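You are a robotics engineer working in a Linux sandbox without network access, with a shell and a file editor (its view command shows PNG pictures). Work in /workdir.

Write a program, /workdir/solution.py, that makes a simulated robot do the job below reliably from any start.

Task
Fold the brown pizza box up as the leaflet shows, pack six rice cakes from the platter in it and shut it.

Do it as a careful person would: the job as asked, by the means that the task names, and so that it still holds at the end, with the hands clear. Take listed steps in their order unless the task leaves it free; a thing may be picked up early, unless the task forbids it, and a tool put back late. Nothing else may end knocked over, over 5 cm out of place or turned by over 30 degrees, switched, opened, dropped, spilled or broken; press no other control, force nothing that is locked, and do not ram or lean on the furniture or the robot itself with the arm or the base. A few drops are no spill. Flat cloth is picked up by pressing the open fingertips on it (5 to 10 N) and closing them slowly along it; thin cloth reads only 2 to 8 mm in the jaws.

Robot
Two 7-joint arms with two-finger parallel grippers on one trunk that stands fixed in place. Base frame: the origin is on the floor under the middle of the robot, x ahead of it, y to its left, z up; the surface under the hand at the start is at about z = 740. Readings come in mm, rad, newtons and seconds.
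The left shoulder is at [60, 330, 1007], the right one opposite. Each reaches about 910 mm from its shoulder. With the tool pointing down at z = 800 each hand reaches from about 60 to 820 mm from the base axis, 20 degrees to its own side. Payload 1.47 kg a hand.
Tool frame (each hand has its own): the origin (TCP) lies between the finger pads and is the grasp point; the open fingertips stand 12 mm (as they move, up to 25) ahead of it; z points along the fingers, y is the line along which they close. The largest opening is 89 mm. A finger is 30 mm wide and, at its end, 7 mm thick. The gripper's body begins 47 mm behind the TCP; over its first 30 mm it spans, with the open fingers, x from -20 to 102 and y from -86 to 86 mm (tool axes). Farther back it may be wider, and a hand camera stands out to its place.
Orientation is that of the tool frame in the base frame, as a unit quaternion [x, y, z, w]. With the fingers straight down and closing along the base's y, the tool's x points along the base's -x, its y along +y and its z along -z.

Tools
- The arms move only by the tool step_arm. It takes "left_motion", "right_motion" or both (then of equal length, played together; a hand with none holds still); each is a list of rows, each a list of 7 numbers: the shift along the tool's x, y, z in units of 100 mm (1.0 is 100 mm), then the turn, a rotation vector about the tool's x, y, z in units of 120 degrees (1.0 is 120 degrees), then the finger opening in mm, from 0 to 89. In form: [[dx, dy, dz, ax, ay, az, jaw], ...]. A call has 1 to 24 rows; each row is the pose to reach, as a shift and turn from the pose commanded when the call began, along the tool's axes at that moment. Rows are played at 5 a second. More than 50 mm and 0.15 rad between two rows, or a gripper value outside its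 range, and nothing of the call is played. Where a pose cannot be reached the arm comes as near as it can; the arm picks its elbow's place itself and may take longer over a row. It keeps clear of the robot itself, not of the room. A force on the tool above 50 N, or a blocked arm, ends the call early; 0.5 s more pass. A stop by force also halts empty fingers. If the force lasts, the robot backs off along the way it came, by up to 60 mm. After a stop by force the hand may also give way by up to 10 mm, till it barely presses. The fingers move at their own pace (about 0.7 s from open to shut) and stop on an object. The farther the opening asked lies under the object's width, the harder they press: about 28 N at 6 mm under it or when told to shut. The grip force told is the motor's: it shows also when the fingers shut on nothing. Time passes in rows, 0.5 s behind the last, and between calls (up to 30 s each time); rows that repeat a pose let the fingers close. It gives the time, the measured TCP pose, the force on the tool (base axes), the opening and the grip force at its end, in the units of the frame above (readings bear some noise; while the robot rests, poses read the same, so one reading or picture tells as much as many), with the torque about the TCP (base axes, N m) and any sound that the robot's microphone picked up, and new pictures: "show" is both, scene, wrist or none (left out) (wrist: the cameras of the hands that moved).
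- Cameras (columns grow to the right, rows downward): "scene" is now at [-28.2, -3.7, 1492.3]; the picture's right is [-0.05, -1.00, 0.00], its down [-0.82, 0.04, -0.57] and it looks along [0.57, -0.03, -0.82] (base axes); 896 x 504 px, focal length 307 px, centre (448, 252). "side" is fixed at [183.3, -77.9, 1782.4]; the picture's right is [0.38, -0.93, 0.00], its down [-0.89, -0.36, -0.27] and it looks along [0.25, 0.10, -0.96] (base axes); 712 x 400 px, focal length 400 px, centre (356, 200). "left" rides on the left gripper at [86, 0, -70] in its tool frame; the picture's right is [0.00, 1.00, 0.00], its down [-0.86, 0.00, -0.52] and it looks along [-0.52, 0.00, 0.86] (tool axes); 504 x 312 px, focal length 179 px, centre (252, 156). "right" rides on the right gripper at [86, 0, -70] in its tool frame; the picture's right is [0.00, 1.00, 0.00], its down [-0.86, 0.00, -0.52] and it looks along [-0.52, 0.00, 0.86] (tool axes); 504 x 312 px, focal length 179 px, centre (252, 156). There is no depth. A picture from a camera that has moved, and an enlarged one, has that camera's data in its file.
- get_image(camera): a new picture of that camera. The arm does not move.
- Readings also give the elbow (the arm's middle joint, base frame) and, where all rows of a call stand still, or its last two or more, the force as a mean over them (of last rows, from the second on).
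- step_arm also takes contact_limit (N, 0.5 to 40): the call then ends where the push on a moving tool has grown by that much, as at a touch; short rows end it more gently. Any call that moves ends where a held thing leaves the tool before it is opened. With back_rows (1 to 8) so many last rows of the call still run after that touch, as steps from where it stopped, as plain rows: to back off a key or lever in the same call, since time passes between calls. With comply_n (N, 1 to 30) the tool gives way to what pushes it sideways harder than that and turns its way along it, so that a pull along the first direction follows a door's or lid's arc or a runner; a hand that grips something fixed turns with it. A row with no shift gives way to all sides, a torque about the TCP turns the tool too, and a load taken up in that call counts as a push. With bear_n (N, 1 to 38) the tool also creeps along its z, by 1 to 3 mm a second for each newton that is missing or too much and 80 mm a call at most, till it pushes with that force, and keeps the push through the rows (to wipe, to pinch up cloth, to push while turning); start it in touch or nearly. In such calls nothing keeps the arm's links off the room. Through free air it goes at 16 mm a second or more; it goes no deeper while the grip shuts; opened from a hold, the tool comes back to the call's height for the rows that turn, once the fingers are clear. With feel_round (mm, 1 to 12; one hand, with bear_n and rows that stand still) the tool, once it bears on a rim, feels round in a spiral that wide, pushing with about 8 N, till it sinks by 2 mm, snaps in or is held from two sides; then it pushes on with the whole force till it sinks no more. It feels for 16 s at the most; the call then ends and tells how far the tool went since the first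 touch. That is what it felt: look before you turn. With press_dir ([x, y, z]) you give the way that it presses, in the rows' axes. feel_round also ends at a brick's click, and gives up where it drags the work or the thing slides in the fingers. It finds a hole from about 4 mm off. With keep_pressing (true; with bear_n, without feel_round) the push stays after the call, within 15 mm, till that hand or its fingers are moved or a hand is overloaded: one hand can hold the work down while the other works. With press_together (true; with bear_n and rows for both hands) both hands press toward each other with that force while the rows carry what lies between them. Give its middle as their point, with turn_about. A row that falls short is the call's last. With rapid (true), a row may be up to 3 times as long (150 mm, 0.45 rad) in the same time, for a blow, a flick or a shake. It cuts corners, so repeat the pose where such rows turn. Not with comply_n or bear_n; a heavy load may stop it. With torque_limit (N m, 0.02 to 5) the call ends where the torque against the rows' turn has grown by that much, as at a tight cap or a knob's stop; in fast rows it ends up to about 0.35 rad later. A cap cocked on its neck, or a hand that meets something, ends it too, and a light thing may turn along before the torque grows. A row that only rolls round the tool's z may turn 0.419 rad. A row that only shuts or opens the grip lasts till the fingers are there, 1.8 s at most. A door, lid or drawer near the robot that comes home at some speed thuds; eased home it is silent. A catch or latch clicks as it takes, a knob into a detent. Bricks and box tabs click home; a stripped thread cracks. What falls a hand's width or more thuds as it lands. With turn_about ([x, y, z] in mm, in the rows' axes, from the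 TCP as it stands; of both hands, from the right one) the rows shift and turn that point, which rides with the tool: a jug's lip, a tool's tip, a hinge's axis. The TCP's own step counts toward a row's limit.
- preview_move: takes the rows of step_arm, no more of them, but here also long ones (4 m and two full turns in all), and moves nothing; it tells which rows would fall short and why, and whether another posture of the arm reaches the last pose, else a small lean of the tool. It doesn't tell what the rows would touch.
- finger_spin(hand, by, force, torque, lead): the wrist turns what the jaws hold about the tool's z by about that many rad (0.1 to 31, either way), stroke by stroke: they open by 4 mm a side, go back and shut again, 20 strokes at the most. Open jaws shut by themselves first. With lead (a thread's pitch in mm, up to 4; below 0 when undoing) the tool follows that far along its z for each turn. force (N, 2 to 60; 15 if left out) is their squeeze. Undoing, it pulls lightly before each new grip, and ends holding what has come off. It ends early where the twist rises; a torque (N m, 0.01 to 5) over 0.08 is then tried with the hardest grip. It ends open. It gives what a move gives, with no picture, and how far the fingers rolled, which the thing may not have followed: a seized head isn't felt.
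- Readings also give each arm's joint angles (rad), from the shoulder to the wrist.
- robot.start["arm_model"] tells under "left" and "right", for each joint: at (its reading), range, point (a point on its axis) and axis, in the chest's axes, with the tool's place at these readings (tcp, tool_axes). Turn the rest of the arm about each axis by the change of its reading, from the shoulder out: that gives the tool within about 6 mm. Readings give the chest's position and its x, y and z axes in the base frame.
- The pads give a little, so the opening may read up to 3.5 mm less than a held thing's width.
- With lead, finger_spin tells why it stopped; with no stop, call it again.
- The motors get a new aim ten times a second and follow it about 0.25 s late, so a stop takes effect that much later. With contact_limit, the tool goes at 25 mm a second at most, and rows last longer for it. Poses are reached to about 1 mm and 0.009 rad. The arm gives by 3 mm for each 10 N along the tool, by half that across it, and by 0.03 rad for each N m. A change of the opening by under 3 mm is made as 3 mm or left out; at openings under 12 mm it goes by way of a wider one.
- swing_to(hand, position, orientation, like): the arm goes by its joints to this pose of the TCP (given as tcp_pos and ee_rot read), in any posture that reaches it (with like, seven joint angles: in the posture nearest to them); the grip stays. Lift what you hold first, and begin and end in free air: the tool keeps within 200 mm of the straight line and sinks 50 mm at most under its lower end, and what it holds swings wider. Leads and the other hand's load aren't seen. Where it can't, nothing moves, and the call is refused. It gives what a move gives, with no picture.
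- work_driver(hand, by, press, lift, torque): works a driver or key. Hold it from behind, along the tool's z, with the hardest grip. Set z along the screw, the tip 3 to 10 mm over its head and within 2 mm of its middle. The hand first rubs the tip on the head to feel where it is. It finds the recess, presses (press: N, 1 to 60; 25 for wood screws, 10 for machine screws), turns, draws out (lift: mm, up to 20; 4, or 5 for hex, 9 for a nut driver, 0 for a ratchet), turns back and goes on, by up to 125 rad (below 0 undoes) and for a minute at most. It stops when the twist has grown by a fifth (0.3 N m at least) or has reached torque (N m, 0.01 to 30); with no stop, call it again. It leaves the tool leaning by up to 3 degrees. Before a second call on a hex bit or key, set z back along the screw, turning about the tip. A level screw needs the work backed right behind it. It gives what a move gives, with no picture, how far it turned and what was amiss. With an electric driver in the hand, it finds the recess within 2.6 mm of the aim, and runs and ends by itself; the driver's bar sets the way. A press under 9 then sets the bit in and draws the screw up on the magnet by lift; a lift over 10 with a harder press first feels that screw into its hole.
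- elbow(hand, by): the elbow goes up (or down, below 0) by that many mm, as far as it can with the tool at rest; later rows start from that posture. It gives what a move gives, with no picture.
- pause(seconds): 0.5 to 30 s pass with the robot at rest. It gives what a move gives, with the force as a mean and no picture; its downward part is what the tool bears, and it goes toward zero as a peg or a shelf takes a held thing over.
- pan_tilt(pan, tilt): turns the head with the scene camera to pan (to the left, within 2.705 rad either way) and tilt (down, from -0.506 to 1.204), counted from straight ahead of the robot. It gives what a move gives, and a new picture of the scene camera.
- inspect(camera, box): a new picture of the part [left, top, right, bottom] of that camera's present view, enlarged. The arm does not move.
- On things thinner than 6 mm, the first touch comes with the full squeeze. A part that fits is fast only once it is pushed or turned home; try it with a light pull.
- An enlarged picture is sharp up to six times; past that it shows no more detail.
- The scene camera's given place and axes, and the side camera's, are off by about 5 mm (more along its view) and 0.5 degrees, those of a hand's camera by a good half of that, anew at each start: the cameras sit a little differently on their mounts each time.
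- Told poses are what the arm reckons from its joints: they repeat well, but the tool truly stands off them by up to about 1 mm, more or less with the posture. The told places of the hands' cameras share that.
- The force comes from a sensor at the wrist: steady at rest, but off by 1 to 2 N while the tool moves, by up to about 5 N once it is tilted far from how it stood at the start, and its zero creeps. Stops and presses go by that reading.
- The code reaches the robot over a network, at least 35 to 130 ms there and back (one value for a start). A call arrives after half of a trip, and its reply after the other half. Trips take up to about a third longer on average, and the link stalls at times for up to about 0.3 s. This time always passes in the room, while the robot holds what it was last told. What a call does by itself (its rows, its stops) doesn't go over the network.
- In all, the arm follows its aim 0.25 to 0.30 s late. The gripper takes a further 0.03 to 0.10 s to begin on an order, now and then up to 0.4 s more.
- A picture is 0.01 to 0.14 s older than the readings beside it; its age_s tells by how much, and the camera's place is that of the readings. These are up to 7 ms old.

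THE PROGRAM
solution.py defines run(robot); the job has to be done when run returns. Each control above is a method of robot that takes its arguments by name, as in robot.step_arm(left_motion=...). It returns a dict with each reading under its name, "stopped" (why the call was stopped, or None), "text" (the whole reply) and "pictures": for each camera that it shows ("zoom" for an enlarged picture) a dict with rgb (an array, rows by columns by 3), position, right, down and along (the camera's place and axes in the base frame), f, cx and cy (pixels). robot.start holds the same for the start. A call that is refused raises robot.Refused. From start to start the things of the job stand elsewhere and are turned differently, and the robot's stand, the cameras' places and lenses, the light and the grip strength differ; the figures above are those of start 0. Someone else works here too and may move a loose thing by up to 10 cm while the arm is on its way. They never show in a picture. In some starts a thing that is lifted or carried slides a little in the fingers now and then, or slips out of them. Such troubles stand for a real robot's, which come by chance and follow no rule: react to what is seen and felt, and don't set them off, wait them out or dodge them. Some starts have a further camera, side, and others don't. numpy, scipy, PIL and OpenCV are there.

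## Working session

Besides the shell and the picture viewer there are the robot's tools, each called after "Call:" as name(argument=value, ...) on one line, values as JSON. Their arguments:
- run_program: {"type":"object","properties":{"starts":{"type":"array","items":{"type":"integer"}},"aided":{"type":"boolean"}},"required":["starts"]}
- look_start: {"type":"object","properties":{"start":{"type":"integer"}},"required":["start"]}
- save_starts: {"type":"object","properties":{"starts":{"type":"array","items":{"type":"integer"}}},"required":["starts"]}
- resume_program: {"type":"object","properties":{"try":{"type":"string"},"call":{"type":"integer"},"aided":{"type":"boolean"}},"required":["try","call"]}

Start 0 reads:
time_s: 0.0
left_tcp_pos: [386.9, 60.1, 1065.4]
left_ee_rot: [0.0, 1.0, 0.0, 0.0]
left_wrist_force: [0.0, 0.0, 0.0]
left_wrist_torque: [0.0, 0.0, 0.0]
left_gripper_width: 88.7
left_grip_force: 0.0
left_joint angles: [0.578, -0.188, 0.099, 1.958, 0.019, 1.37, -2.468]
left_elbow: [53.8, 328.0, 1305.0]
right_tcp_pos: [434.7, -341.6, 1037.2]
right_ee_rot: [-0.001, 1.0, -0.001, 0.0]
right_wrist_force: [0.0, 0.0, 0.0]
right_wrist_torque: [0.0, 0.0, 0.0]
right_gripper_width: 88.7
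right_grip_force: 0.0
right_joint angles: [1.107, -0.628, -0.874, 2.164, -0.475, 1.431, -2.733]
right_elbow: [30.8, -478.0, 1264.1]
chest position: [-0.1, -0.0, 1007.1]
chest axes: [[1.0, 0.0, 0.0], [0.0, 1.0, 0.0], [0.0, 0.0, 1.0]]
head pan, tilt: [-0.051, 0.965]
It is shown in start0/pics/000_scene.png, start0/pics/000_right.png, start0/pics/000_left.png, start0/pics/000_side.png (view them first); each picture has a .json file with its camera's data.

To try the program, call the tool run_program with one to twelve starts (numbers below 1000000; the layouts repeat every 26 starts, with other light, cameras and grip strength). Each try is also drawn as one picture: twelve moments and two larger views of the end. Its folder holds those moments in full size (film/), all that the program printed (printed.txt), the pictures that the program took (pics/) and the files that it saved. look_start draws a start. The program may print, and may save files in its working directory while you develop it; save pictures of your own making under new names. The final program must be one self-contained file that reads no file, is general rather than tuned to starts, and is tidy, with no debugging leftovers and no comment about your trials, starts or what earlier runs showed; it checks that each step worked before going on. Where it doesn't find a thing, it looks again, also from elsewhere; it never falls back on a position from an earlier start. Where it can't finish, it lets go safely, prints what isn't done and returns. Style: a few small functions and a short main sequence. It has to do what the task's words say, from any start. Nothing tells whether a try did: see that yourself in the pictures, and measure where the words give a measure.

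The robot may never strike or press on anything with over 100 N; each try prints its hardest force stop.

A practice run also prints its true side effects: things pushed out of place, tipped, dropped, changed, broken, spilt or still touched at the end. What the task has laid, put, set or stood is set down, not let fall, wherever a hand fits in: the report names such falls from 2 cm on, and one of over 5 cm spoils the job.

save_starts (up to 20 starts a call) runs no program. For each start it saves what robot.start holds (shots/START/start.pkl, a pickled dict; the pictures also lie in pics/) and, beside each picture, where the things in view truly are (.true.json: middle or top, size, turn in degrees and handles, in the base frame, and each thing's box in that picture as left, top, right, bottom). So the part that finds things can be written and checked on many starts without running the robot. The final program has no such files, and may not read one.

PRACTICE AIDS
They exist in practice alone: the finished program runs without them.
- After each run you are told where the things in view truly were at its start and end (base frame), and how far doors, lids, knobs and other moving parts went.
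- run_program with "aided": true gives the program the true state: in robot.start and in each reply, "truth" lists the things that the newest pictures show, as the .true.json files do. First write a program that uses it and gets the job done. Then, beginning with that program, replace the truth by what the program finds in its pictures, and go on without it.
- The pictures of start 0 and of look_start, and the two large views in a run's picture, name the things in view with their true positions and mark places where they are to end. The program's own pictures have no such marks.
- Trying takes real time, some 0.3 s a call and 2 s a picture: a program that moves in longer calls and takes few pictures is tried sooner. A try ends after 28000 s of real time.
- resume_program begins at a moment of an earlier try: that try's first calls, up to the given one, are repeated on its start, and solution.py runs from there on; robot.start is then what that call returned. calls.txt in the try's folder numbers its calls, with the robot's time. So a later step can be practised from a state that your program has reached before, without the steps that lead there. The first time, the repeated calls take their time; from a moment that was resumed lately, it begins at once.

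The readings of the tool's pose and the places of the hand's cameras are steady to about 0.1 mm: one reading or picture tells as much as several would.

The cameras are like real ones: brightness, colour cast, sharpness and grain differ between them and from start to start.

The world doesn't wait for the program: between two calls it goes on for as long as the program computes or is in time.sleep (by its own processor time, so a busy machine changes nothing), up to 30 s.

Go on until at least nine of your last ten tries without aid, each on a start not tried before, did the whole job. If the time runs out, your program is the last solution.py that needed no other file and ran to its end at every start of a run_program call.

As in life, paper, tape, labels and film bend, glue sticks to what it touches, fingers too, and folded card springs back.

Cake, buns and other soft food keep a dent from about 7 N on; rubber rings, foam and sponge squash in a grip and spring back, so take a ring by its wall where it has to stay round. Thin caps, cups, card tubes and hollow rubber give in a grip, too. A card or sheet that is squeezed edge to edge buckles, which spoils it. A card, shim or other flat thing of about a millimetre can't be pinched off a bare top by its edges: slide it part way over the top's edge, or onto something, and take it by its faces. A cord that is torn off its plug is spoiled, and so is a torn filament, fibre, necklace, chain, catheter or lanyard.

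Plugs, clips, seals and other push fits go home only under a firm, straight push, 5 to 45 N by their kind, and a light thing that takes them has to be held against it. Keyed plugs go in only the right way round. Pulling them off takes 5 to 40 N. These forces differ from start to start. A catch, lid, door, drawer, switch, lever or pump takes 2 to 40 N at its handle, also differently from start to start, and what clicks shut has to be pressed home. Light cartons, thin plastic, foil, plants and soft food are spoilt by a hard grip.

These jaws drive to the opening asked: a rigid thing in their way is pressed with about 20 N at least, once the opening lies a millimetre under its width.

```bash
cd /workdir; ls -laR . | head -60; for f in start0/pics/*.json; do echo $f; cat $f; echo; done; nproc; free -g; python3 -V
```

```text
.:
total 16
drwxr-xr-x  4 agent agent 4096 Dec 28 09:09 .
drwxr-xr-x 22 root  root  4096 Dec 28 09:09 ..
drwxr-xr-x  2 agent agent 4096 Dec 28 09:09 pics
drwxr-xr-x  3 agent agent 4096 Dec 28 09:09 start0

./pics:
total 8
drwxr-xr-x 2 agent agent 4096 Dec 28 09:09 .
drwxr-xr-x 4 agent agent 4096 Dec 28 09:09 ..

./start0:
total 12
drwxr-xr-x 3 agent agent 4096 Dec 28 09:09 .
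drwxr-xr-x 4 agent agent 4096 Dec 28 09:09 ..
drwxr-xr-x 2 agent agent 4096 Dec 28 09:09 pics

./start0/pics:
total 1520
drwxr-xr-x 2 agent agent   4096 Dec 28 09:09 .
drwxr-xr-x 3 agent agent   4096 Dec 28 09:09 ..
-rw-r--r-- 1 agent agent    194 Jan  1  1970 000_left.json
-rw-r--r-- 1 agent agent 237873 Jan  1  1970 000_left.png
-rw-r--r-- 1 agent agent    194 Jan  1  1970 000_right.json
-rw-r--r-- 1 agent agent 270737 Jan  1  1970 000_right.png
-rw-r--r-- 1 agent agent    193 Jan  1  1970 000_scene.json
-rw-r--r-- 1 agent agent 603080 Jan  1  1970 000_scene.png
-rw-r--r-- 1 agent agent    196 Jan  1  1970 000_side.json
-rw-r--r-- 1 agent agent 405749 Jan  1  1970 000_side.png
start0/pics/000_left.json
{"position": [300.3, 59.7, 1135.4], "right": [-0.0012, 1.0, -0.0014], "down": [0.8558, 0.0018, 0.5172], "along": [0.5172, -0.0006, -0.8559], "f": 179.3, "cx": 252.0, "cy": 156.0, "age_s": 0.043}
start0/pics/000_right.json
{"position": [348.2, -342.3, 1107.9], "right": [-0.0021, 1.0, -0.0031], "down": [0.8554, 0.0034, 0.518], "along": [0.518, -0.0016, -0.8555], "f": 179.3, "cx": 252.0, "cy": 156.0, "age_s": 0.019}
start0/pics/000_scene.json
{"position": [-28.2, -3.7, 1492.3], "right": [-0.05, -0.9988, 0.0], "down": [-0.8208, 0.0411, -0.5698], "along": [0.569, -0.0285, -0.8218], "f": 306.8, "cx": 448.0, "cy": 252.0, "age_s": 0.043}
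start0/pics/000_side.json
{"position": [183.3, -77.9, 1782.4], "right": [0.3768, -0.9263, 0.0], "down": [-0.8931, -0.3633, -0.2652], "along": [0.2456, 0.0999, -0.9642], "f": 399.8, "cx": 356.0, "cy": 200.0, "age_s": 0.114}
2
               total        used        free      shared  buff/cache   available
Mem:               3           0           3           0           0           3
Swap:              0           0           0
Python 3.13.15
```

View /workdir/start0/pics/000_scene.png

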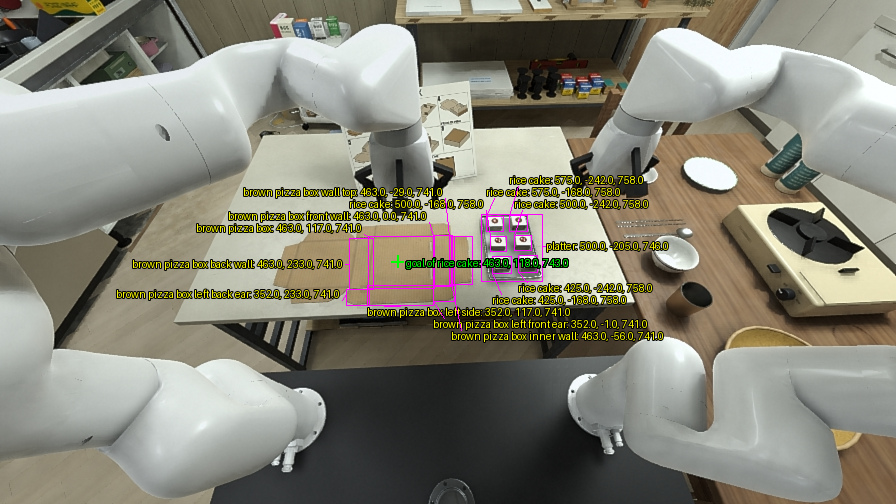

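View /workdir/start0/pics/000_side.png

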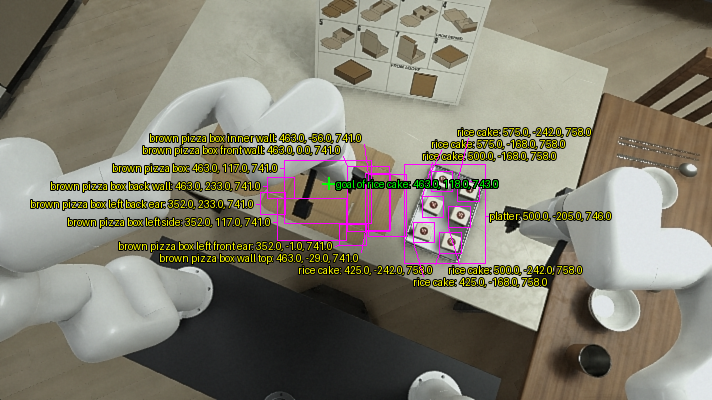

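View /workdir/start0/pics/000_left.png

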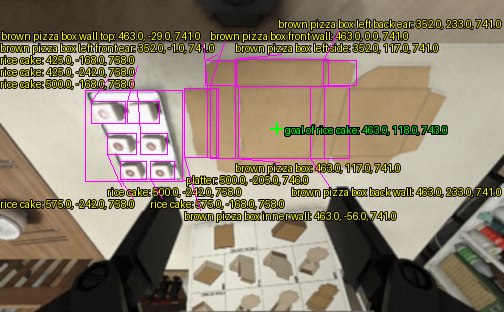

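View /workdir/start0/pics/000_right.png

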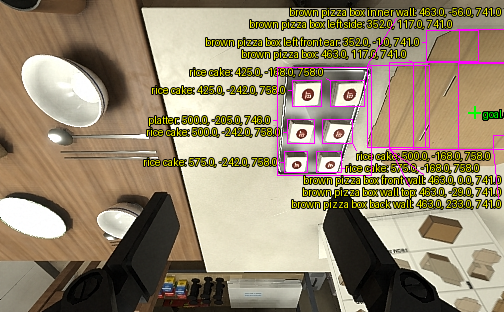

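Call:
save_starts(starts=[0,1,2,3,4,5,6,7,8,9,10,11,12])

```text
shots/0: start.pkl, pics/000_scene.true.json, pics/000_right.true.json, pics/000_left.true.json, pics/000_side.true.json
shots/1: start.pkl, pics/000_scene.true.json, pics/000_right.true.json, pics/000_left.true.json, pics/000_side.true.json
shots/2: start.pkl, pics/000_scene.true.json, pics/000_right.true.json, pics/000_left.true.json, pics/000_side.true.json
shots/3: start.pkl, pics/000_scene.true.json, pics/000_right.true.json, pics/000_left.true.json, pics/000_side.true.json
shots/4: start.pkl, pics/000_scene.true.json, pics/000_right.true.json, pics/000_left.true.json, pics/000_side.true.json
shots/5: start.pkl, pics/000_scene.true.json, pics/000_right.true.json, pics/000_left.true.json, pics/000_side.true.json
shots/6: start.pkl, pics/000_scene.true.json, pics/000_right.true.json, pics/000_left.true.json, pics/000_side.true.json
shots/7: start.pkl, pics/000_scene.true.json, pics/000_right.true.json, pics/000_left.true.json, pics/000_side.true.json
shots/8: start.pkl, pics/000_scene.true.json, pics/000_right.true.json, pics/000_left.true.json, pics/000_side.true.json
shots/9: start.pkl, pics/000_scene.true.json, pics/000_right.true.json, pics/000_left.true.json, pics/000_side.true.json
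shots/10: start.pkl, pics/000_scene.true.json, pics/000_right.true.json, pics/000_left.true.json, pics/000_side.true.json
shots/11: start.pkl, pics/000_scene.true.json, pics/000_right.true.json, pics/000_left.true.json, pics/000_side.true.json
shots/12: start.pkl, pics/000_scene.true.json, pics/000_right.true.json, pics/000_left.true.json, pics/000_side.true.json
```

Call:
save_starts(starts=[13,14,15,16,17,18,19,20,21,22,23,24,25])

```text
shots/13: start.pkl, pics/000_scene.true.json, pics/000_right.true.json, pics/000_left.true.json, pics/000_side.true.json
shots/14: start.pkl, pics/000_scene.true.json, pics/000_right.true.json, pics/000_left.true.json, pics/000_side.true.json
shots/15: start.pkl, pics/000_scene.true.json, pics/000_right.true.json, pics/000_left.true.json, pics/000_side.true.json
shots/16: start.pkl, pics/000_scene.true.json, pics/000_right.true.json, pics/000_left.true.json, pics/000_side.true.json
shots/17: start.pkl, pics/000_scene.true.json, pics/000_right.true.json, pics/000_left.true.json, pics/000_side.true.json
shots/18: start.pkl, pics/000_scene.true.json, pics/000_right.true.json, pics/000_left.true.json, pics/000_side.true.json
shots/19: start.pkl, pics/000_scene.true.json, pics/000_right.true.json, pics/000_left.true.json, pics/000_side.true.json
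shots/20: start.pkl, pics/000_scene.true.json, pics/000_right.true.json, pics/000_left.true.json, pics/000_side.true.json
shots/21: start.pkl, pics/000_scene.true.json, pics/000_right.true.json, pics/000_left.true.json, pics/000_side.true.json
shots/22: start.pkl, pics/000_scene.true.json, pics/000_right.true.json, pics/000_left.true.json, pics/000_side.true.json
shots/23: start.pkl, pics/000_scene.true.json, pics/000_right.true.json, pics/000_left.true.json, pics/000_side.true.json
shots/24: start.pkl, pics/000_scene.true.json, pics/000_right.true.json, pics/000_left.true.json, pics/000_side.true.json
shots/25: start.pkl, pics/000_scene.true.json, pics/000_right.true.json, pics/000_left.true.json, pics/000_side.true.json
```

```bash
cd /workdir; ls -R shots/0; cat shots/0/pics/000_scene.true.json; python3 -c "
import pickle
s=pickle.load(open('shots/0/start.pkl','rb'))
for k,v in s.items():
    if k=='pictures':
        for c,p in v.items(): print(c,{a:(b if a!='rgb' else b.shape) for a,b in p.items()})
    else: print(k,repr(v))
"
```

```text
shots/0:
pics
start.pkl

shots/0/pics:
000_left.json
000_left.png
000_left.true.json
000_right.json
000_right.png
000_right.true.json
000_scene.json
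000_scene.png
000_scene.true.json
000_side.json
000_side.png
000_side.true.json
{"time_s": 0.0, "things": [{"name": "brown pizza box", "centre": [463.0, 117.0, 741.0], "size": [173.0, 183.0, 3.0], "yaw": 0.0, "tilt": 0, "foot_top_z": [740.0, 743.0], "box": [368, 236, 434, 288]}, {"name": "rice cake", "centre": [500.0, -242.0, 758.0], "size": [44.0, 40.0, 28.0], "yaw": -94.0, "tilt": 0, "foot_top_z": [744.0, 772.0], "box": [514, 235, 531, 250]}, {"name": "brown pizza box inside", "top": [463.0, 118.0, 743.0], "size": [146.0, 146.0], "yaw": 0.0}, {"name": "rice cake", "centre": [500.0, -168.0, 758.0], "size": [44.0, 40.0, 28.0], "yaw": -94.0, "tilt": 0, "foot_top_z": [744.0, 772.0], "box": [490, 236, 506, 251]}, {"name": "rice cake", "centre": [575.0, -168.0, 758.0], "size": [44.0, 40.0, 28.0], "yaw": -89.0, "tilt": 0, "foot_top_z": [744.0, 772.0], "box": [486, 216, 503, 231]}, {"name": "rice cake", "centre": [425.0, -242.0, 758.0], "size": [44.0, 40.0, 28.0], "yaw": -87.0, "tilt": 0, "foot_top_z": [744.0, 772.0], "box": [518, 255, 537, 272]}, {"name": "rice cake", "centre": [575.0, -242.0, 758.0], "size": [44.0, 40.0, 28.0], "yaw": -89.0, "tilt": 0, "foot_top_z": [744.0, 772.0], "box": [509, 215, 527, 231]}, {"name": "rice cake", "centre": [425.0, -168.0, 758.0], "size": [44.0, 40.0, 28.0], "yaw": -87.0, "tilt": 0, "foot_top_z": [744.0, 772.0], "box": [492, 256, 511, 273]}, {"name": "brown pizza box left side", "centre": [352.0, 117.0, 741.0], "moves": "turns", "axis": [0.0, 1.0, 0.0], "pivot": [377.0, 117.0, 741.0], "now": 0.0, "shut_open": [90.0, 0.0], "box": [367, 285, 433, 305]}, {"name": "platter", "centre": [500.0, -205.0, 746.0], "size": [150.0, 235.0, 12.0], "yaw": -90.0, "tilt": 0, "foot_top_z": [740.0, 752.0], "box": [481, 214, 542, 281]}, {"name": "brown pizza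 box left front ear", "centre": [352.0, -1.0, 741.0], "handles": [[362.0, -23.0, 741.0]], "moves": "turns", "axis": [-1.0, 0.0, 0.0], "pivot": [351.0, 29.0, 741.0], "now": -0.0, "shut_open": [90.0, 0.0], "box": [433, 285, 455, 301]}, {"name": "brown pizza box front wall", "centre": [463.0, 0.0, 741.0], "moves": "turns", "axis": [-1.0, 0.0, 0.0], "pivot": [463.0, 25.0, 741.0], "now": -0.0, "shut_open": [90.0, 0.0], "box": [433, 235, 452, 286]}, {"name": "brown pizza box wall top", "centre": [463.0, -29.0, 741.0], "moves": "turns", "axis": [-1.0, 0.0, 0.0], "pivot": [463.0, -25.0, 741.0], "now": -0.0, "shut_open": [90.0, 0.0], "box": [449, 236, 454, 284]}, {"name": "brown pizza box inner wall", "centre": [463.0, -56.0, 741.0], "handles": [[463.0, -73.0, 741.0]], "moves": "turns", "axis": [-1.0, 0.0, 0.0], "pivot": [463.0, -32.0, 741.0], "now": 0.0, "shut_open": [90.0, 0.0], "box": [451, 236, 472, 284]}, {"name": "brown pizza box left back ear", "centre": [352.0, 233.0, 741.0], "handles": [[362.0, 254.0, 741.0]], "moves": "turns", "axis": [1.0, 0.0, 0.0], "pivot": [351.0, 205.0, 741.0], "now": 0.0, "shut_open": [90.0, 0.0], "box": [346, 289, 369, 305]}, {"name": "brown pizza box back wall", "centre": [463.0, 233.0, 741.0], "moves": "turns", "axis": [1.0, 0.0, 0.0], "pivot": [463.0, 208.0, 741.0], "now": -0.0, "shut_open": [90.0, 0.0], "box": [349, 238, 373, 289]}]}stopped None
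text 'time_s: 0.0\nleft_tcp_pos: [386.9, 60.1, 1065.4]\nleft_ee_rot: [0.0, 1.0, 0.0, 0.0]\nleft_wrist_force: [0.0, 0.0, 0.0]\nleft_wrist_torque: [0.0, 0.0, 0.0]\nleft_gripper_width: 88.7\nleft_grip_force: 0.0\nleft_joint angles: [0.578, -0.188, 0.099, 1.958, 0.019, 1.37, -2.468]\nleft_elbow: [53.8, 328.0, 1305.0]\nright_tcp_pos: [434.7, -341.6, 1037.2]\nright_ee_rot: [-0.001, 1.0, -0.001, 0.0]\nright_wrist_force: [0.0, 0.0, 0.0]\nright_wrist_torque: [0.0, 0.0, 0.0]\nright_gripper_width: 88.7\nright_grip_force: 0.0\nright_joint angles: [1.107, -0.628, -0.874, 2.164, -0.475, 1.431, -2.733]\nright_elbow: [30.8, -478.0, 1264.1]\nchest position: [-0.1, -0.0, 1007.1]\nchest axes: [[1.0, 0.0, 0.0], [0.0, 1.0, 0.0], [0.0, 0.0, 1.0]]\nhead pan, tilt: [-0.051, 0.965]'
time_s 0.0
left_tcp_pos [386.9, 60.1, 1065.4]
left_ee_rot [0.0, 1.0, 0.0, 0.0]
left_wrist_force [0.0, 0.0, 0.0]
left_wrist_torque [0.0, 0.0, 0.0]
left_gripper_width 88.7
left_grip_force 0.0
left_joint angles [0.578, -0.188, 0.099, 1.958, 0.019, 1.37, -2.468]
left_elbow [53.8, 328.0, 1305.0]
right_tcp_pos [434.7, -341.6, 1037.2]
right_ee_rot [-0.001, 1.0, -0.001, 0.0]
right_wrist_force [0.0, 0.0, 0.0]
right_wrist_torque [0.0, 0.0, 0.0]
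right_gripper_width 88.7
right_grip_force 0.0
right_joint angles [1.107, -0.628, -0.874, 2.164, -0.475, 1.431, -2.733]
right_elbow [30.8, -478.0, 1264.1]
chest position [-0.1, -0.0, 1007.1]
chest axes [[1.0, 0.0, 0.0], [0.0, 1.0, 0.0], [0.0, 0.0, 1.0]]
head pan, tilt [-0.051, 0.965]
scene {'position': array([ -28.2,   -3.7, 1492.3]), 'right': array([-0.05  , -0.9988,  0.    ]), 'down': array([-0.8208,  0.0411, -0.5698]), 'along': array([ 0.569 , -0.0285, -0.8218]), 'f': 306.8, 'cx': 448.0, 'cy': 252.0, 'age_s': 0.043, 'rgb': (504, 896, 3)}
right {'position': array([ 348.2, -342.3, 1107.9]), 'right': array([-0.0021,  1.    , -0.0031]), 'down': array([0.8554, 0.0034, 0.518 ]), 'along': array([ 0.518 , -0.0016, -0.8555]), 'f': 179.3, 'cx': 252.0, 'cy': 156.0, 'age_s': 0.019, 'rgb': (312, 504, 3)}
left {'position': array([ 300.3,   59.7, 1135.4]), 'right': array([-0.0012,  1.    , -0.0014]), 'down': array([0.8558, 0.0018, 0.5172]), 'along': array([ 5.172e-01, -6.000e-04, -8.559e-01]), 'f': 179.3, 'cx': 252.0, 'cy': 156.0, 'age_s': 0.043, 'rgb': (312, 504, 3)}
side {'position': array([ 183.3,  -77.9, 1782.4]), 'right': array([ 0.3768, -0.9263,  0.    ]), 'down': array([-0.8931, -0.3633, -0.2652]), 'along': array([ 0.2456,  0.0999, -0.9642]), 'f': 399.8, 'cx': 356.0, 'cy': 200.0, 'age_s': 0.114, 'rgb': (400, 712, 3)}
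arm_model {'left': {'at': [0.5784, -0.1885, 0.10036, 1.95896, 0.01955, 1.37078, -2.4679], 'range': [[-3.05433, 3.05433], [-2.02458, 2.05949], [-3.05433, 3.05433], [-0.05236, 3.15905], [-3.05433, 3.05433], [-1.65806, 3.10669], [-3.05433, 3.05433]], 'point': [[60.0, 330.0, 0.0], [60.0, 330.0, 0.0], [14.0, 360.0, 287.8], [54.1, 327.6, 297.6], [327.7, 107.5, 305.3], [327.7, 107.5, 305.3], [387.0, 60.2, 208.3]], 'axis': [[0.0, 0.0, -1.0], [0.5467, 0.8373, 0.0], [0.157, -0.1025, -0.9823], [0.6263, 0.7794, 0.0188], [-0.7662, 0.6109, 0.1992], [0.6234, 0.7819, -0.0003], [0.0006, -0.0001, 1.0]], 'slides': [False, False, False, False, False, False, False], 'tcp': [387.0, 60.2, 58.5], 'tool_axes': [[-1.0, -0.0006, 0.0006], [-0.0006, 1.0, 0.0001], [-0.0006, 0.0001, -1.0]]}, 'right': {'at': [1.10584, -0.62884, -0.87389, 2.16491, -0.47473, 1.43082, -2.73371], 'range': [[-3.05433, 3.05433], [-2.02458, 2.05949], [-3.05433, 3.05433], [-0.05236, 3.15905], [-3.05433, 3.05433], [-1.65806, 3.10669], [-3.05433, 3.05433]], 'point': [[60.0, -330.0, 0.0], [60.0, -330.0, 0.0], [-17.3, -484.0, 237.0], [30.9, -477.7, 256.8], [365.0, -371.4, 277.2], [365.0, -371.4, 277.2], [434.7, -341.3, 180.2]], 'axis': [[0.0, 0.0, 1.0], [-0.8938, 0.4484, 0.0], [-0.2638, -0.5257, 0.8088], [-0.2956, 0.8421, 0.451], [0.9085, 0.3938, -0.1399], [-0.398, 0.9174, -0.0018], [0.0003, -0.0018, -1.0]], 'slides': [False, False, False, False, False, False, False], 'tcp': [434.8, -341.6, 30.4], 'tool_axes': [[-1.0, -0.0013, -0.0003], [-0.0013, 1.0, -0.0018], [0.0003, -0.0018, -1.0]]}}
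```

```bash
cd /workdir; python3 -c "
import json,glob,pickle
for s in range(26):
    T={}
    cams=[]
    for f in glob.glob(f'shots/{s}/pics/*.true.json'):
        cams.append(f.split('_')[-1].split('.')[0])
        for t in json.load(open(f))['things']:
            k=t['name']
            if k=='rice cake': k+=str(t['centre'])
            T[k]=t
    b=T.get('brown pizza box'); p=T.get('platter')
    st=pickle.load(open(f'shots/{s}/start.pkl','rb'))
    print(s,sorted(cams),'box',b and (b['centre'],b['size'],b['yaw']),'platter',p and (p['centre'],p['size'],p['yaw']), 'n',sum(k.startswith('rice') for k in T), [t['size'] for k,t in T.items() if k.startswith('rice')][:1], [k for k in T if not k.startswith(('rice','brown','platter'))])
    print('     L',st['left_tcp_pos'],'R',st['right_tcp_pos'],st['chest position'],st['head pan, tilt'])
"
python3 -c "
import json,glob
T={}
for f in glob.glob('/workdir/shots/0/pics/*.true.json'):
    for t in json.load(open(f))['things']:
        if t['name']!='rice cake': T[t['name']]=t
for k,t in T.items(): print(t)
"
```

```text
0 ['left', 'right', 'scene', 'side'] box ([463.0, 117.0, 741.0], [173.0, 183.0, 3.0], 0.0) platter ([500.0, -205.0, 746.0], [150.0, 235.0, 12.0], -90.0) n 6 [[44.0, 40.0, 28.0]] []
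     L [386.9, 60.1, 1065.4] R [434.7, -341.6, 1037.2] [-0.1, -0.0, 1007.1] [-0.051, 0.965]
1 ['left', 'right', 'scene', 'side'] box ([600.0, 116.0, 741.0], [173.0, 183.0, 3.0], 0.0) platter None n 6 [[44.0, 40.0, 28.0]] []
     L [450.3, 107.3, 1038.5] R [398.5, -235.3, 1069.8] [-0.0, 0.1, 1007.0] [-0.079, 0.857]
2 ['left', 'right', 'scene', 'side'] box ([650.0, 116.0, 741.0], [173.0, 183.0, 3.0], 0.0) platter ([650.0, -205.0, 746.0], [150.0, 235.0, 12.0], -90.0) n 6 [[44.0, 40.0, 28.0]] ['steel cup']
     L [437.5, 149.8, 1043.3] R [473.1, -319.2, 995.7] [-0.0, -0.1, 1007.1] [-0.138, 0.853]
3 ['left', 'right', 'scene', 'side'] box ([600.0, 116.0, 741.0], [173.0, 183.0, 3.0], 0.0) platter None n 6 [[44.0, 40.0, 28.0]] []
     L [440.6, 141.7, 995.7] R [381.0, -262.7, 1082.5] [-0.1, -0.0, 1006.9] [-0.035, 0.862]
4 ['left', 'right', 'scene', 'side'] box ([600.0, 116.0, 741.0], [173.0, 183.0, 3.0], 0.0) platter None n 6 [[44.0, 40.0, 28.0]] []
     L [468.6, 158.5, 980.7] R [429.3, -317.9, 1046.7] [-0.1, -0.0, 1007.1] [-0.005, 0.864]
5 ['left', 'right', 'scene', 'side'] box ([600.0, 116.0, 741.0], [173.0, 183.0, 3.0], 0.0) platter ([600.0, -205.0, 746.0], [150.0, 235.0, 12.0], -90.0) n 6 [[44.0, 40.0, 28.0]] []
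     L [458.0, 65.8, 1010.1] R [549.9, -286.9, 999.1] [0.1, 0.2, 1007.2] [-0.023, 0.873]
6 ['left', 'right', 'scene', 'side'] box ([600.0, 116.0, 741.0], [173.0, 183.0, 3.0], 0.0) platter ([600.0, -205.0, 746.0], [150.0, 235.0, 12.0], -90.0) n 6 [[44.0, 40.0, 28.0]] []
     L [387.4, 57.9, 1063.7] R [428.9, -280.2, 1080.1] [0.1, 0.1, 1006.9] [0.066, 0.908]
7 ['left', 'right', 'scene', 'side'] box ([500.0, 116.0, 741.0], [173.0, 183.0, 3.0], 0.0) platter None n 6 [[44.0, 40.0, 28.0]] []
     L [458.6, 62.7, 995.7] R [389.6, -249.6, 1050.2] [-0.0, 0.0, 1007.1] [-0.007, 0.942]
8 ['left', 'right', 'scene', 'side'] box ([600.0, 116.0, 741.0], [173.0, 183.0, 3.0], 0.0) platter None n 6 [[44.0, 40.0, 28.0]] []
     L [517.8, 83.5, 1023.4] R [403.9, -226.1, 1029.6] [-0.1, -0.1, 1007.0] [-0.01, 0.869]
9 ['left', 'right', 'scene', 'side'] box ([500.0, 116.0, 741.0], [173.0, 183.0, 3.0], 0.0) platter ([500.0, -205.0, 746.0], [150.0, 235.0, 12.0], -90.0) n 6 [[44.0, 40.0, 28.0]] []
     L [449.6, 108.7, 1005.7] R [429.4, -241.0, 1044.4] [0.0, -0.1, 1006.9] [-0.07, 0.949]
10 ['left', 'right', 'scene', 'side'] box ([600.0, 116.0, 741.0], [173.0, 183.0, 3.0], 0.0) platter None n 6 [[44.0, 40.0, 28.0]] []
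     L [583.5, 201.4, 973.5] R [401.4, -230.8, 1042.8] [-0.1, 0.0, 1007.1] [-0.155, 0.897]
11 ['left', 'right', 'scene', 'side'] box ([500.0, 66.0, 741.0], [173.0, 183.0, 3.0], 0.0) platter ([500.0, -255.0, 746.0], [150.0, 235.0, 12.0], -90.0) n 6 [[44.0, 40.0, 28.0]] []
     L [455.8, 80.8, 1001.4] R [501.8, -410.7, 999.7] [0.0, 0.0, 1007.0] [-0.115, 0.944]
12 ['left', 'right', 'scene', 'side'] box ([650.0, 116.0, 741.0], [173.0, 183.0, 3.0], 0.0) platter ([650.0, -205.0, 746.0], [150.0, 235.0, 12.0], -90.0) n 6 [[44.0, 40.0, 28.0]] ['steel cup']
     L [455.6, 79.4, 1013.8] R [540.7, -366.2, 1010.2] [-0.1, 0.0, 1006.8] [-0.093, 0.843]
13 ['left', 'right', 'scene', 'side'] box ([600.0, 116.0, 741.0], [173.0, 183.0, 3.0], 0.0) platter ([600.0, -205.0, 746.0], [150.0, 235.0, 12.0], -90.0) n 6 [[44.0, 40.0, 28.0]] []
     L [453.0, 93.7, 979.2] R [470.8, -249.5, 1006.8] [0.1, -0.1, 1006.9] [-0.075, 0.864]
14 ['left', 'right', 'scene', 'side'] box ([600.0, 116.0, 741.0], [173.0, 183.0, 3.0], 0.0) platter ([600.0, -205.0, 746.0], [150.0, 235.0, 12.0], -90.0) n 6 [[44.0, 40.0, 28.0]] []
     L [447.9, 115.6, 1055.1] R [475.0, -314.2, 1041.8] [-0.1, -0.1, 1007.0] [-0.136, 0.866]
15 ['left', 'right', 'scene', 'side'] box ([600.0, 116.0, 741.0], [173.0, 183.0, 3.0], 0.0) platter ([600.0, -205.0, 746.0], [150.0, 235.0, 12.0], -90.0) n 6 [[44.0, 40.0, 28.0]] []
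     L [449.2, 111.2, 1023.3] R [452.9, -268.1, 1024.8] [-0.1, 0.0, 1007.0] [-0.155, 0.885]
16 ['left', 'right', 'scene', 'side'] box ([500.0, 16.0, 741.0], [173.0, 183.0, 3.0], 0.0) platter ([500.0, -305.0, 746.0], [150.0, 235.0, 12.0], -90.0) n 6 [[44.0, 40.0, 28.0]] []
     L [462.6, 1.0, 1018.6] R [466.9, -438.8, 1024.7] [-0.1, -0.0, 1007.1] [-0.18, 0.942]
17 ['left', 'right', 'scene', 'side'] box ([550.0, 66.0, 741.0], [173.0, 183.0, 3.0], 0.0) platter ([550.0, -255.0, 746.0], [150.0, 235.0, 12.0], -90.0) n 6 [[44.0, 40.0, 28.0]] []
     L [457.4, 66.7, 1029.5] R [433.9, -311.5, 1025.6] [0.1, 0.0, 1006.9] [-0.281, 0.942]
18 ['left', 'right', 'scene', 'side'] box ([600.0, 116.0, 741.0], [173.0, 183.0, 3.0], 0.0) platter None n 6 [[44.0, 40.0, 28.0]] []
     L [448.4, 114.8, 981.2] R [402.4, -227.7, 1081.8] [0.0, 0.1, 1007.0] [0.058, 0.887]
19 ['left', 'right', 'scene', 'side'] box ([600.0, 116.0, 741.0], [173.0, 183.0, 3.0], 0.0) platter ([600.0, -205.0, 746.0], [150.0, 235.0, 12.0], -90.0) n 6 [[44.0, 40.0, 28.0]] []
     L [382.2, 88.0, 1067.3] R [386.7, -253.2, 1079.6] [0.3, -0.1, 1007.0] [-0.072, 0.878]
20 ['left', 'right', 'scene', 'side'] box ([550.0, 66.0, 741.0], [173.0, 183.0, 3.0], 0.0) platter ([550.0, -255.0, 746.0], [150.0, 235.0, 12.0], -90.0) n 6 [[44.0, 40.0, 28.0]] []
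     L [459.7, 53.9, 997.3] R [479.9, -342.6, 1007.0] [0.1, 0.1, 1006.8] [-0.091, 0.894]
21 ['left', 'right', 'scene', 'side'] box ([500.0, 16.0, 741.0], [173.0, 183.0, 3.0], 0.0) platter None n 6 [[44.0, 40.0, 28.0]] []
     L [462.8, -8.6, 1007.5] R [443.6, -406.5, 1054.2] [-0.1, 0.0, 1006.9] [-0.143, 0.949]
22 ['left', 'right', 'scene', 'side'] box ([600.0, 116.0, 741.0], [173.0, 183.0, 3.0], 0.0) platter ([600.0, -205.0, 746.0], [150.0, 235.0, 12.0], -90.0) n 6 [[44.0, 40.0, 28.0]] []
     L [377.1, 105.0, 1077.3] R [406.6, -285.4, 1082.1] [0.2, -0.1, 1007.1] [-0.08, 0.866]
23 ['left', 'right', 'scene', 'side'] box ([500.0, 116.0, 741.0], [173.0, 183.0, 3.0], 0.0) platter None n 6 [[44.0, 40.0, 28.0]] []
     L [448.8, 113.4, 1015.3] R [384.9, -256.7, 1056.5] [0.2, -0.0, 1007.2] [-0.176, 0.967]
24 ['left', 'right', 'scene', 'side'] box ([500.0, 66.0, 741.0], [173.0, 183.0, 3.0], 0.0) platter ([500.0, -255.0, 746.0], [150.0, 235.0, 12.0], -90.0) n 6 [[44.0, 40.0, 28.0]] []
     L [389.6, 37.1, 1055.5] R [406.9, -323.6, 1043.5] [-0.2, -0.1, 1007.1] [-0.173, 0.946]
25 ['left', 'right', 'scene', 'side'] box ([600.0, 66.0, 741.0], [173.0, 183.0, 3.0], 0.0) platter ([600.0, -255.0, 746.0], [150.0, 235.0, 12.0], -90.0) n 6 [[44.0, 40.0, 28.0]] []
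     L [448.7, 112.9, 997.1] R [434.2, -310.5, 1041.9] [-0.0, 0.1, 1007.0] [-0.513, 0.777]
{'name': 'brown pizza box', 'centre': [463.0, 117.0, 741.0], 'size': [173.0, 183.0, 3.0], 'yaw': 0.0, 'tilt': 0, 'foot_top_z': [740.0, 743.0], 'box': [235, 86, 324, 158]}
{'name': 'brown pizza box inside', 'top': [463.0, 118.0, 743.0], 'size': [146.0, 146.0], 'yaw': 0.0}
{'name': 'brown pizza box left side', 'centre': [352.0, 117.0, 741.0], 'moves': 'turns', 'axis': [0.0, 1.0, 0.0], 'pivot': [377.0, 117.0, 741.0], 'now': 0.0, 'shut_open': [90.0, 0.0], 'box': [235, 59, 328, 86]}
{'name': 'platter', 'centre': [500.0, -205.0, 746.0], 'size': [150.0, 235.0, 12.0], 'yaw': -90.0, 'tilt': 0, 'foot_top_z': [740.0, 752.0], 'box': [85, 90, 182, 181]}
{'name': 'brown pizza box left front ear', 'centre': [352.0, -1.0, 741.0], 'handles': [[362.0, -23.0, 741.0]], 'moves': 'turns', 'axis': [-1.0, 0.0, 0.0], 'pivot': [351.0, 29.0, 741.0], 'now': -0.0, 'shut_open': [90.0, 0.0], 'box': [205, 60, 236, 85]}
{'name': 'brown pizza box front wall', 'centre': [463.0, 0.0, 741.0], 'moves': 'turns', 'axis': [-1.0, 0.0, 0.0], 'pivot': [463.0, 25.0, 741.0], 'now': -0.0, 'shut_open': [90.0, 0.0], 'box': [210, 85, 238, 158]}
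{'name': 'brown pizza box wall top', 'centre': [463.0, -29.0, 741.0], 'moves': 'turns', 'axis': [-1.0, 0.0, 0.0], 'pivot': [463.0, -25.0, 741.0], 'now': -0.0, 'shut_open': [90.0, 0.0], 'box': [207, 88, 218, 157]}
{'name': 'brown pizza box inner wall', 'centre': [463.0, -56.0, 741.0], 'handles': [[463.0, -73.0, 741.0]], 'moves': 'turns', 'axis': [-1.0, 0.0, 0.0], 'pivot': [463.0, -32.0, 741.0], 'now': 0.0, 'shut_open': [90.0, 0.0], 'box': [184, 88, 216, 157]}
{'name': 'brown pizza box left back ear', 'centre': [352.0, 233.0, 741.0], 'handles': [[362.0, 254.0, 741.0]], 'moves': 'turns', 'axis': [1.0, 0.0, 0.0], 'pivot': [351.0, 205.0, 741.0], 'now': 0.0, 'shut_open': [90.0, 0.0], 'box': [323, 60, 356, 85]}
{'name': 'brown pizza box back wall', 'centre': [463.0, 233.0, 741.0], 'moves': 'turns', 'axis': [1.0, 0.0, 0.0], 'pivot': [463.0, 208.0, 741.0], 'now': -0.0, 'shut_open': [90.0, 0.0], 'box': [310, 86, 349, 158]}
```

```bash
cd /workdir; mkdir -p my; python3 -c "
from PIL import Image
import pickle
for g in range(0,26,9):
    W=Image.new('RGB',(3*640,3*360))
    for i,s in enumerate(range(g,min(g+9,26))):
        st=pickle.load(open(f'shots/{s}/start.pkl','rb'))
        im=Image.fromarray(st['pictures']['scene']['rgb']).resize((640,360))
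        W.paste(im,((i%3)*640,(i//3)*360))
    W.save(f'my/m{g}.png')
"
```

```text
(no output)
```

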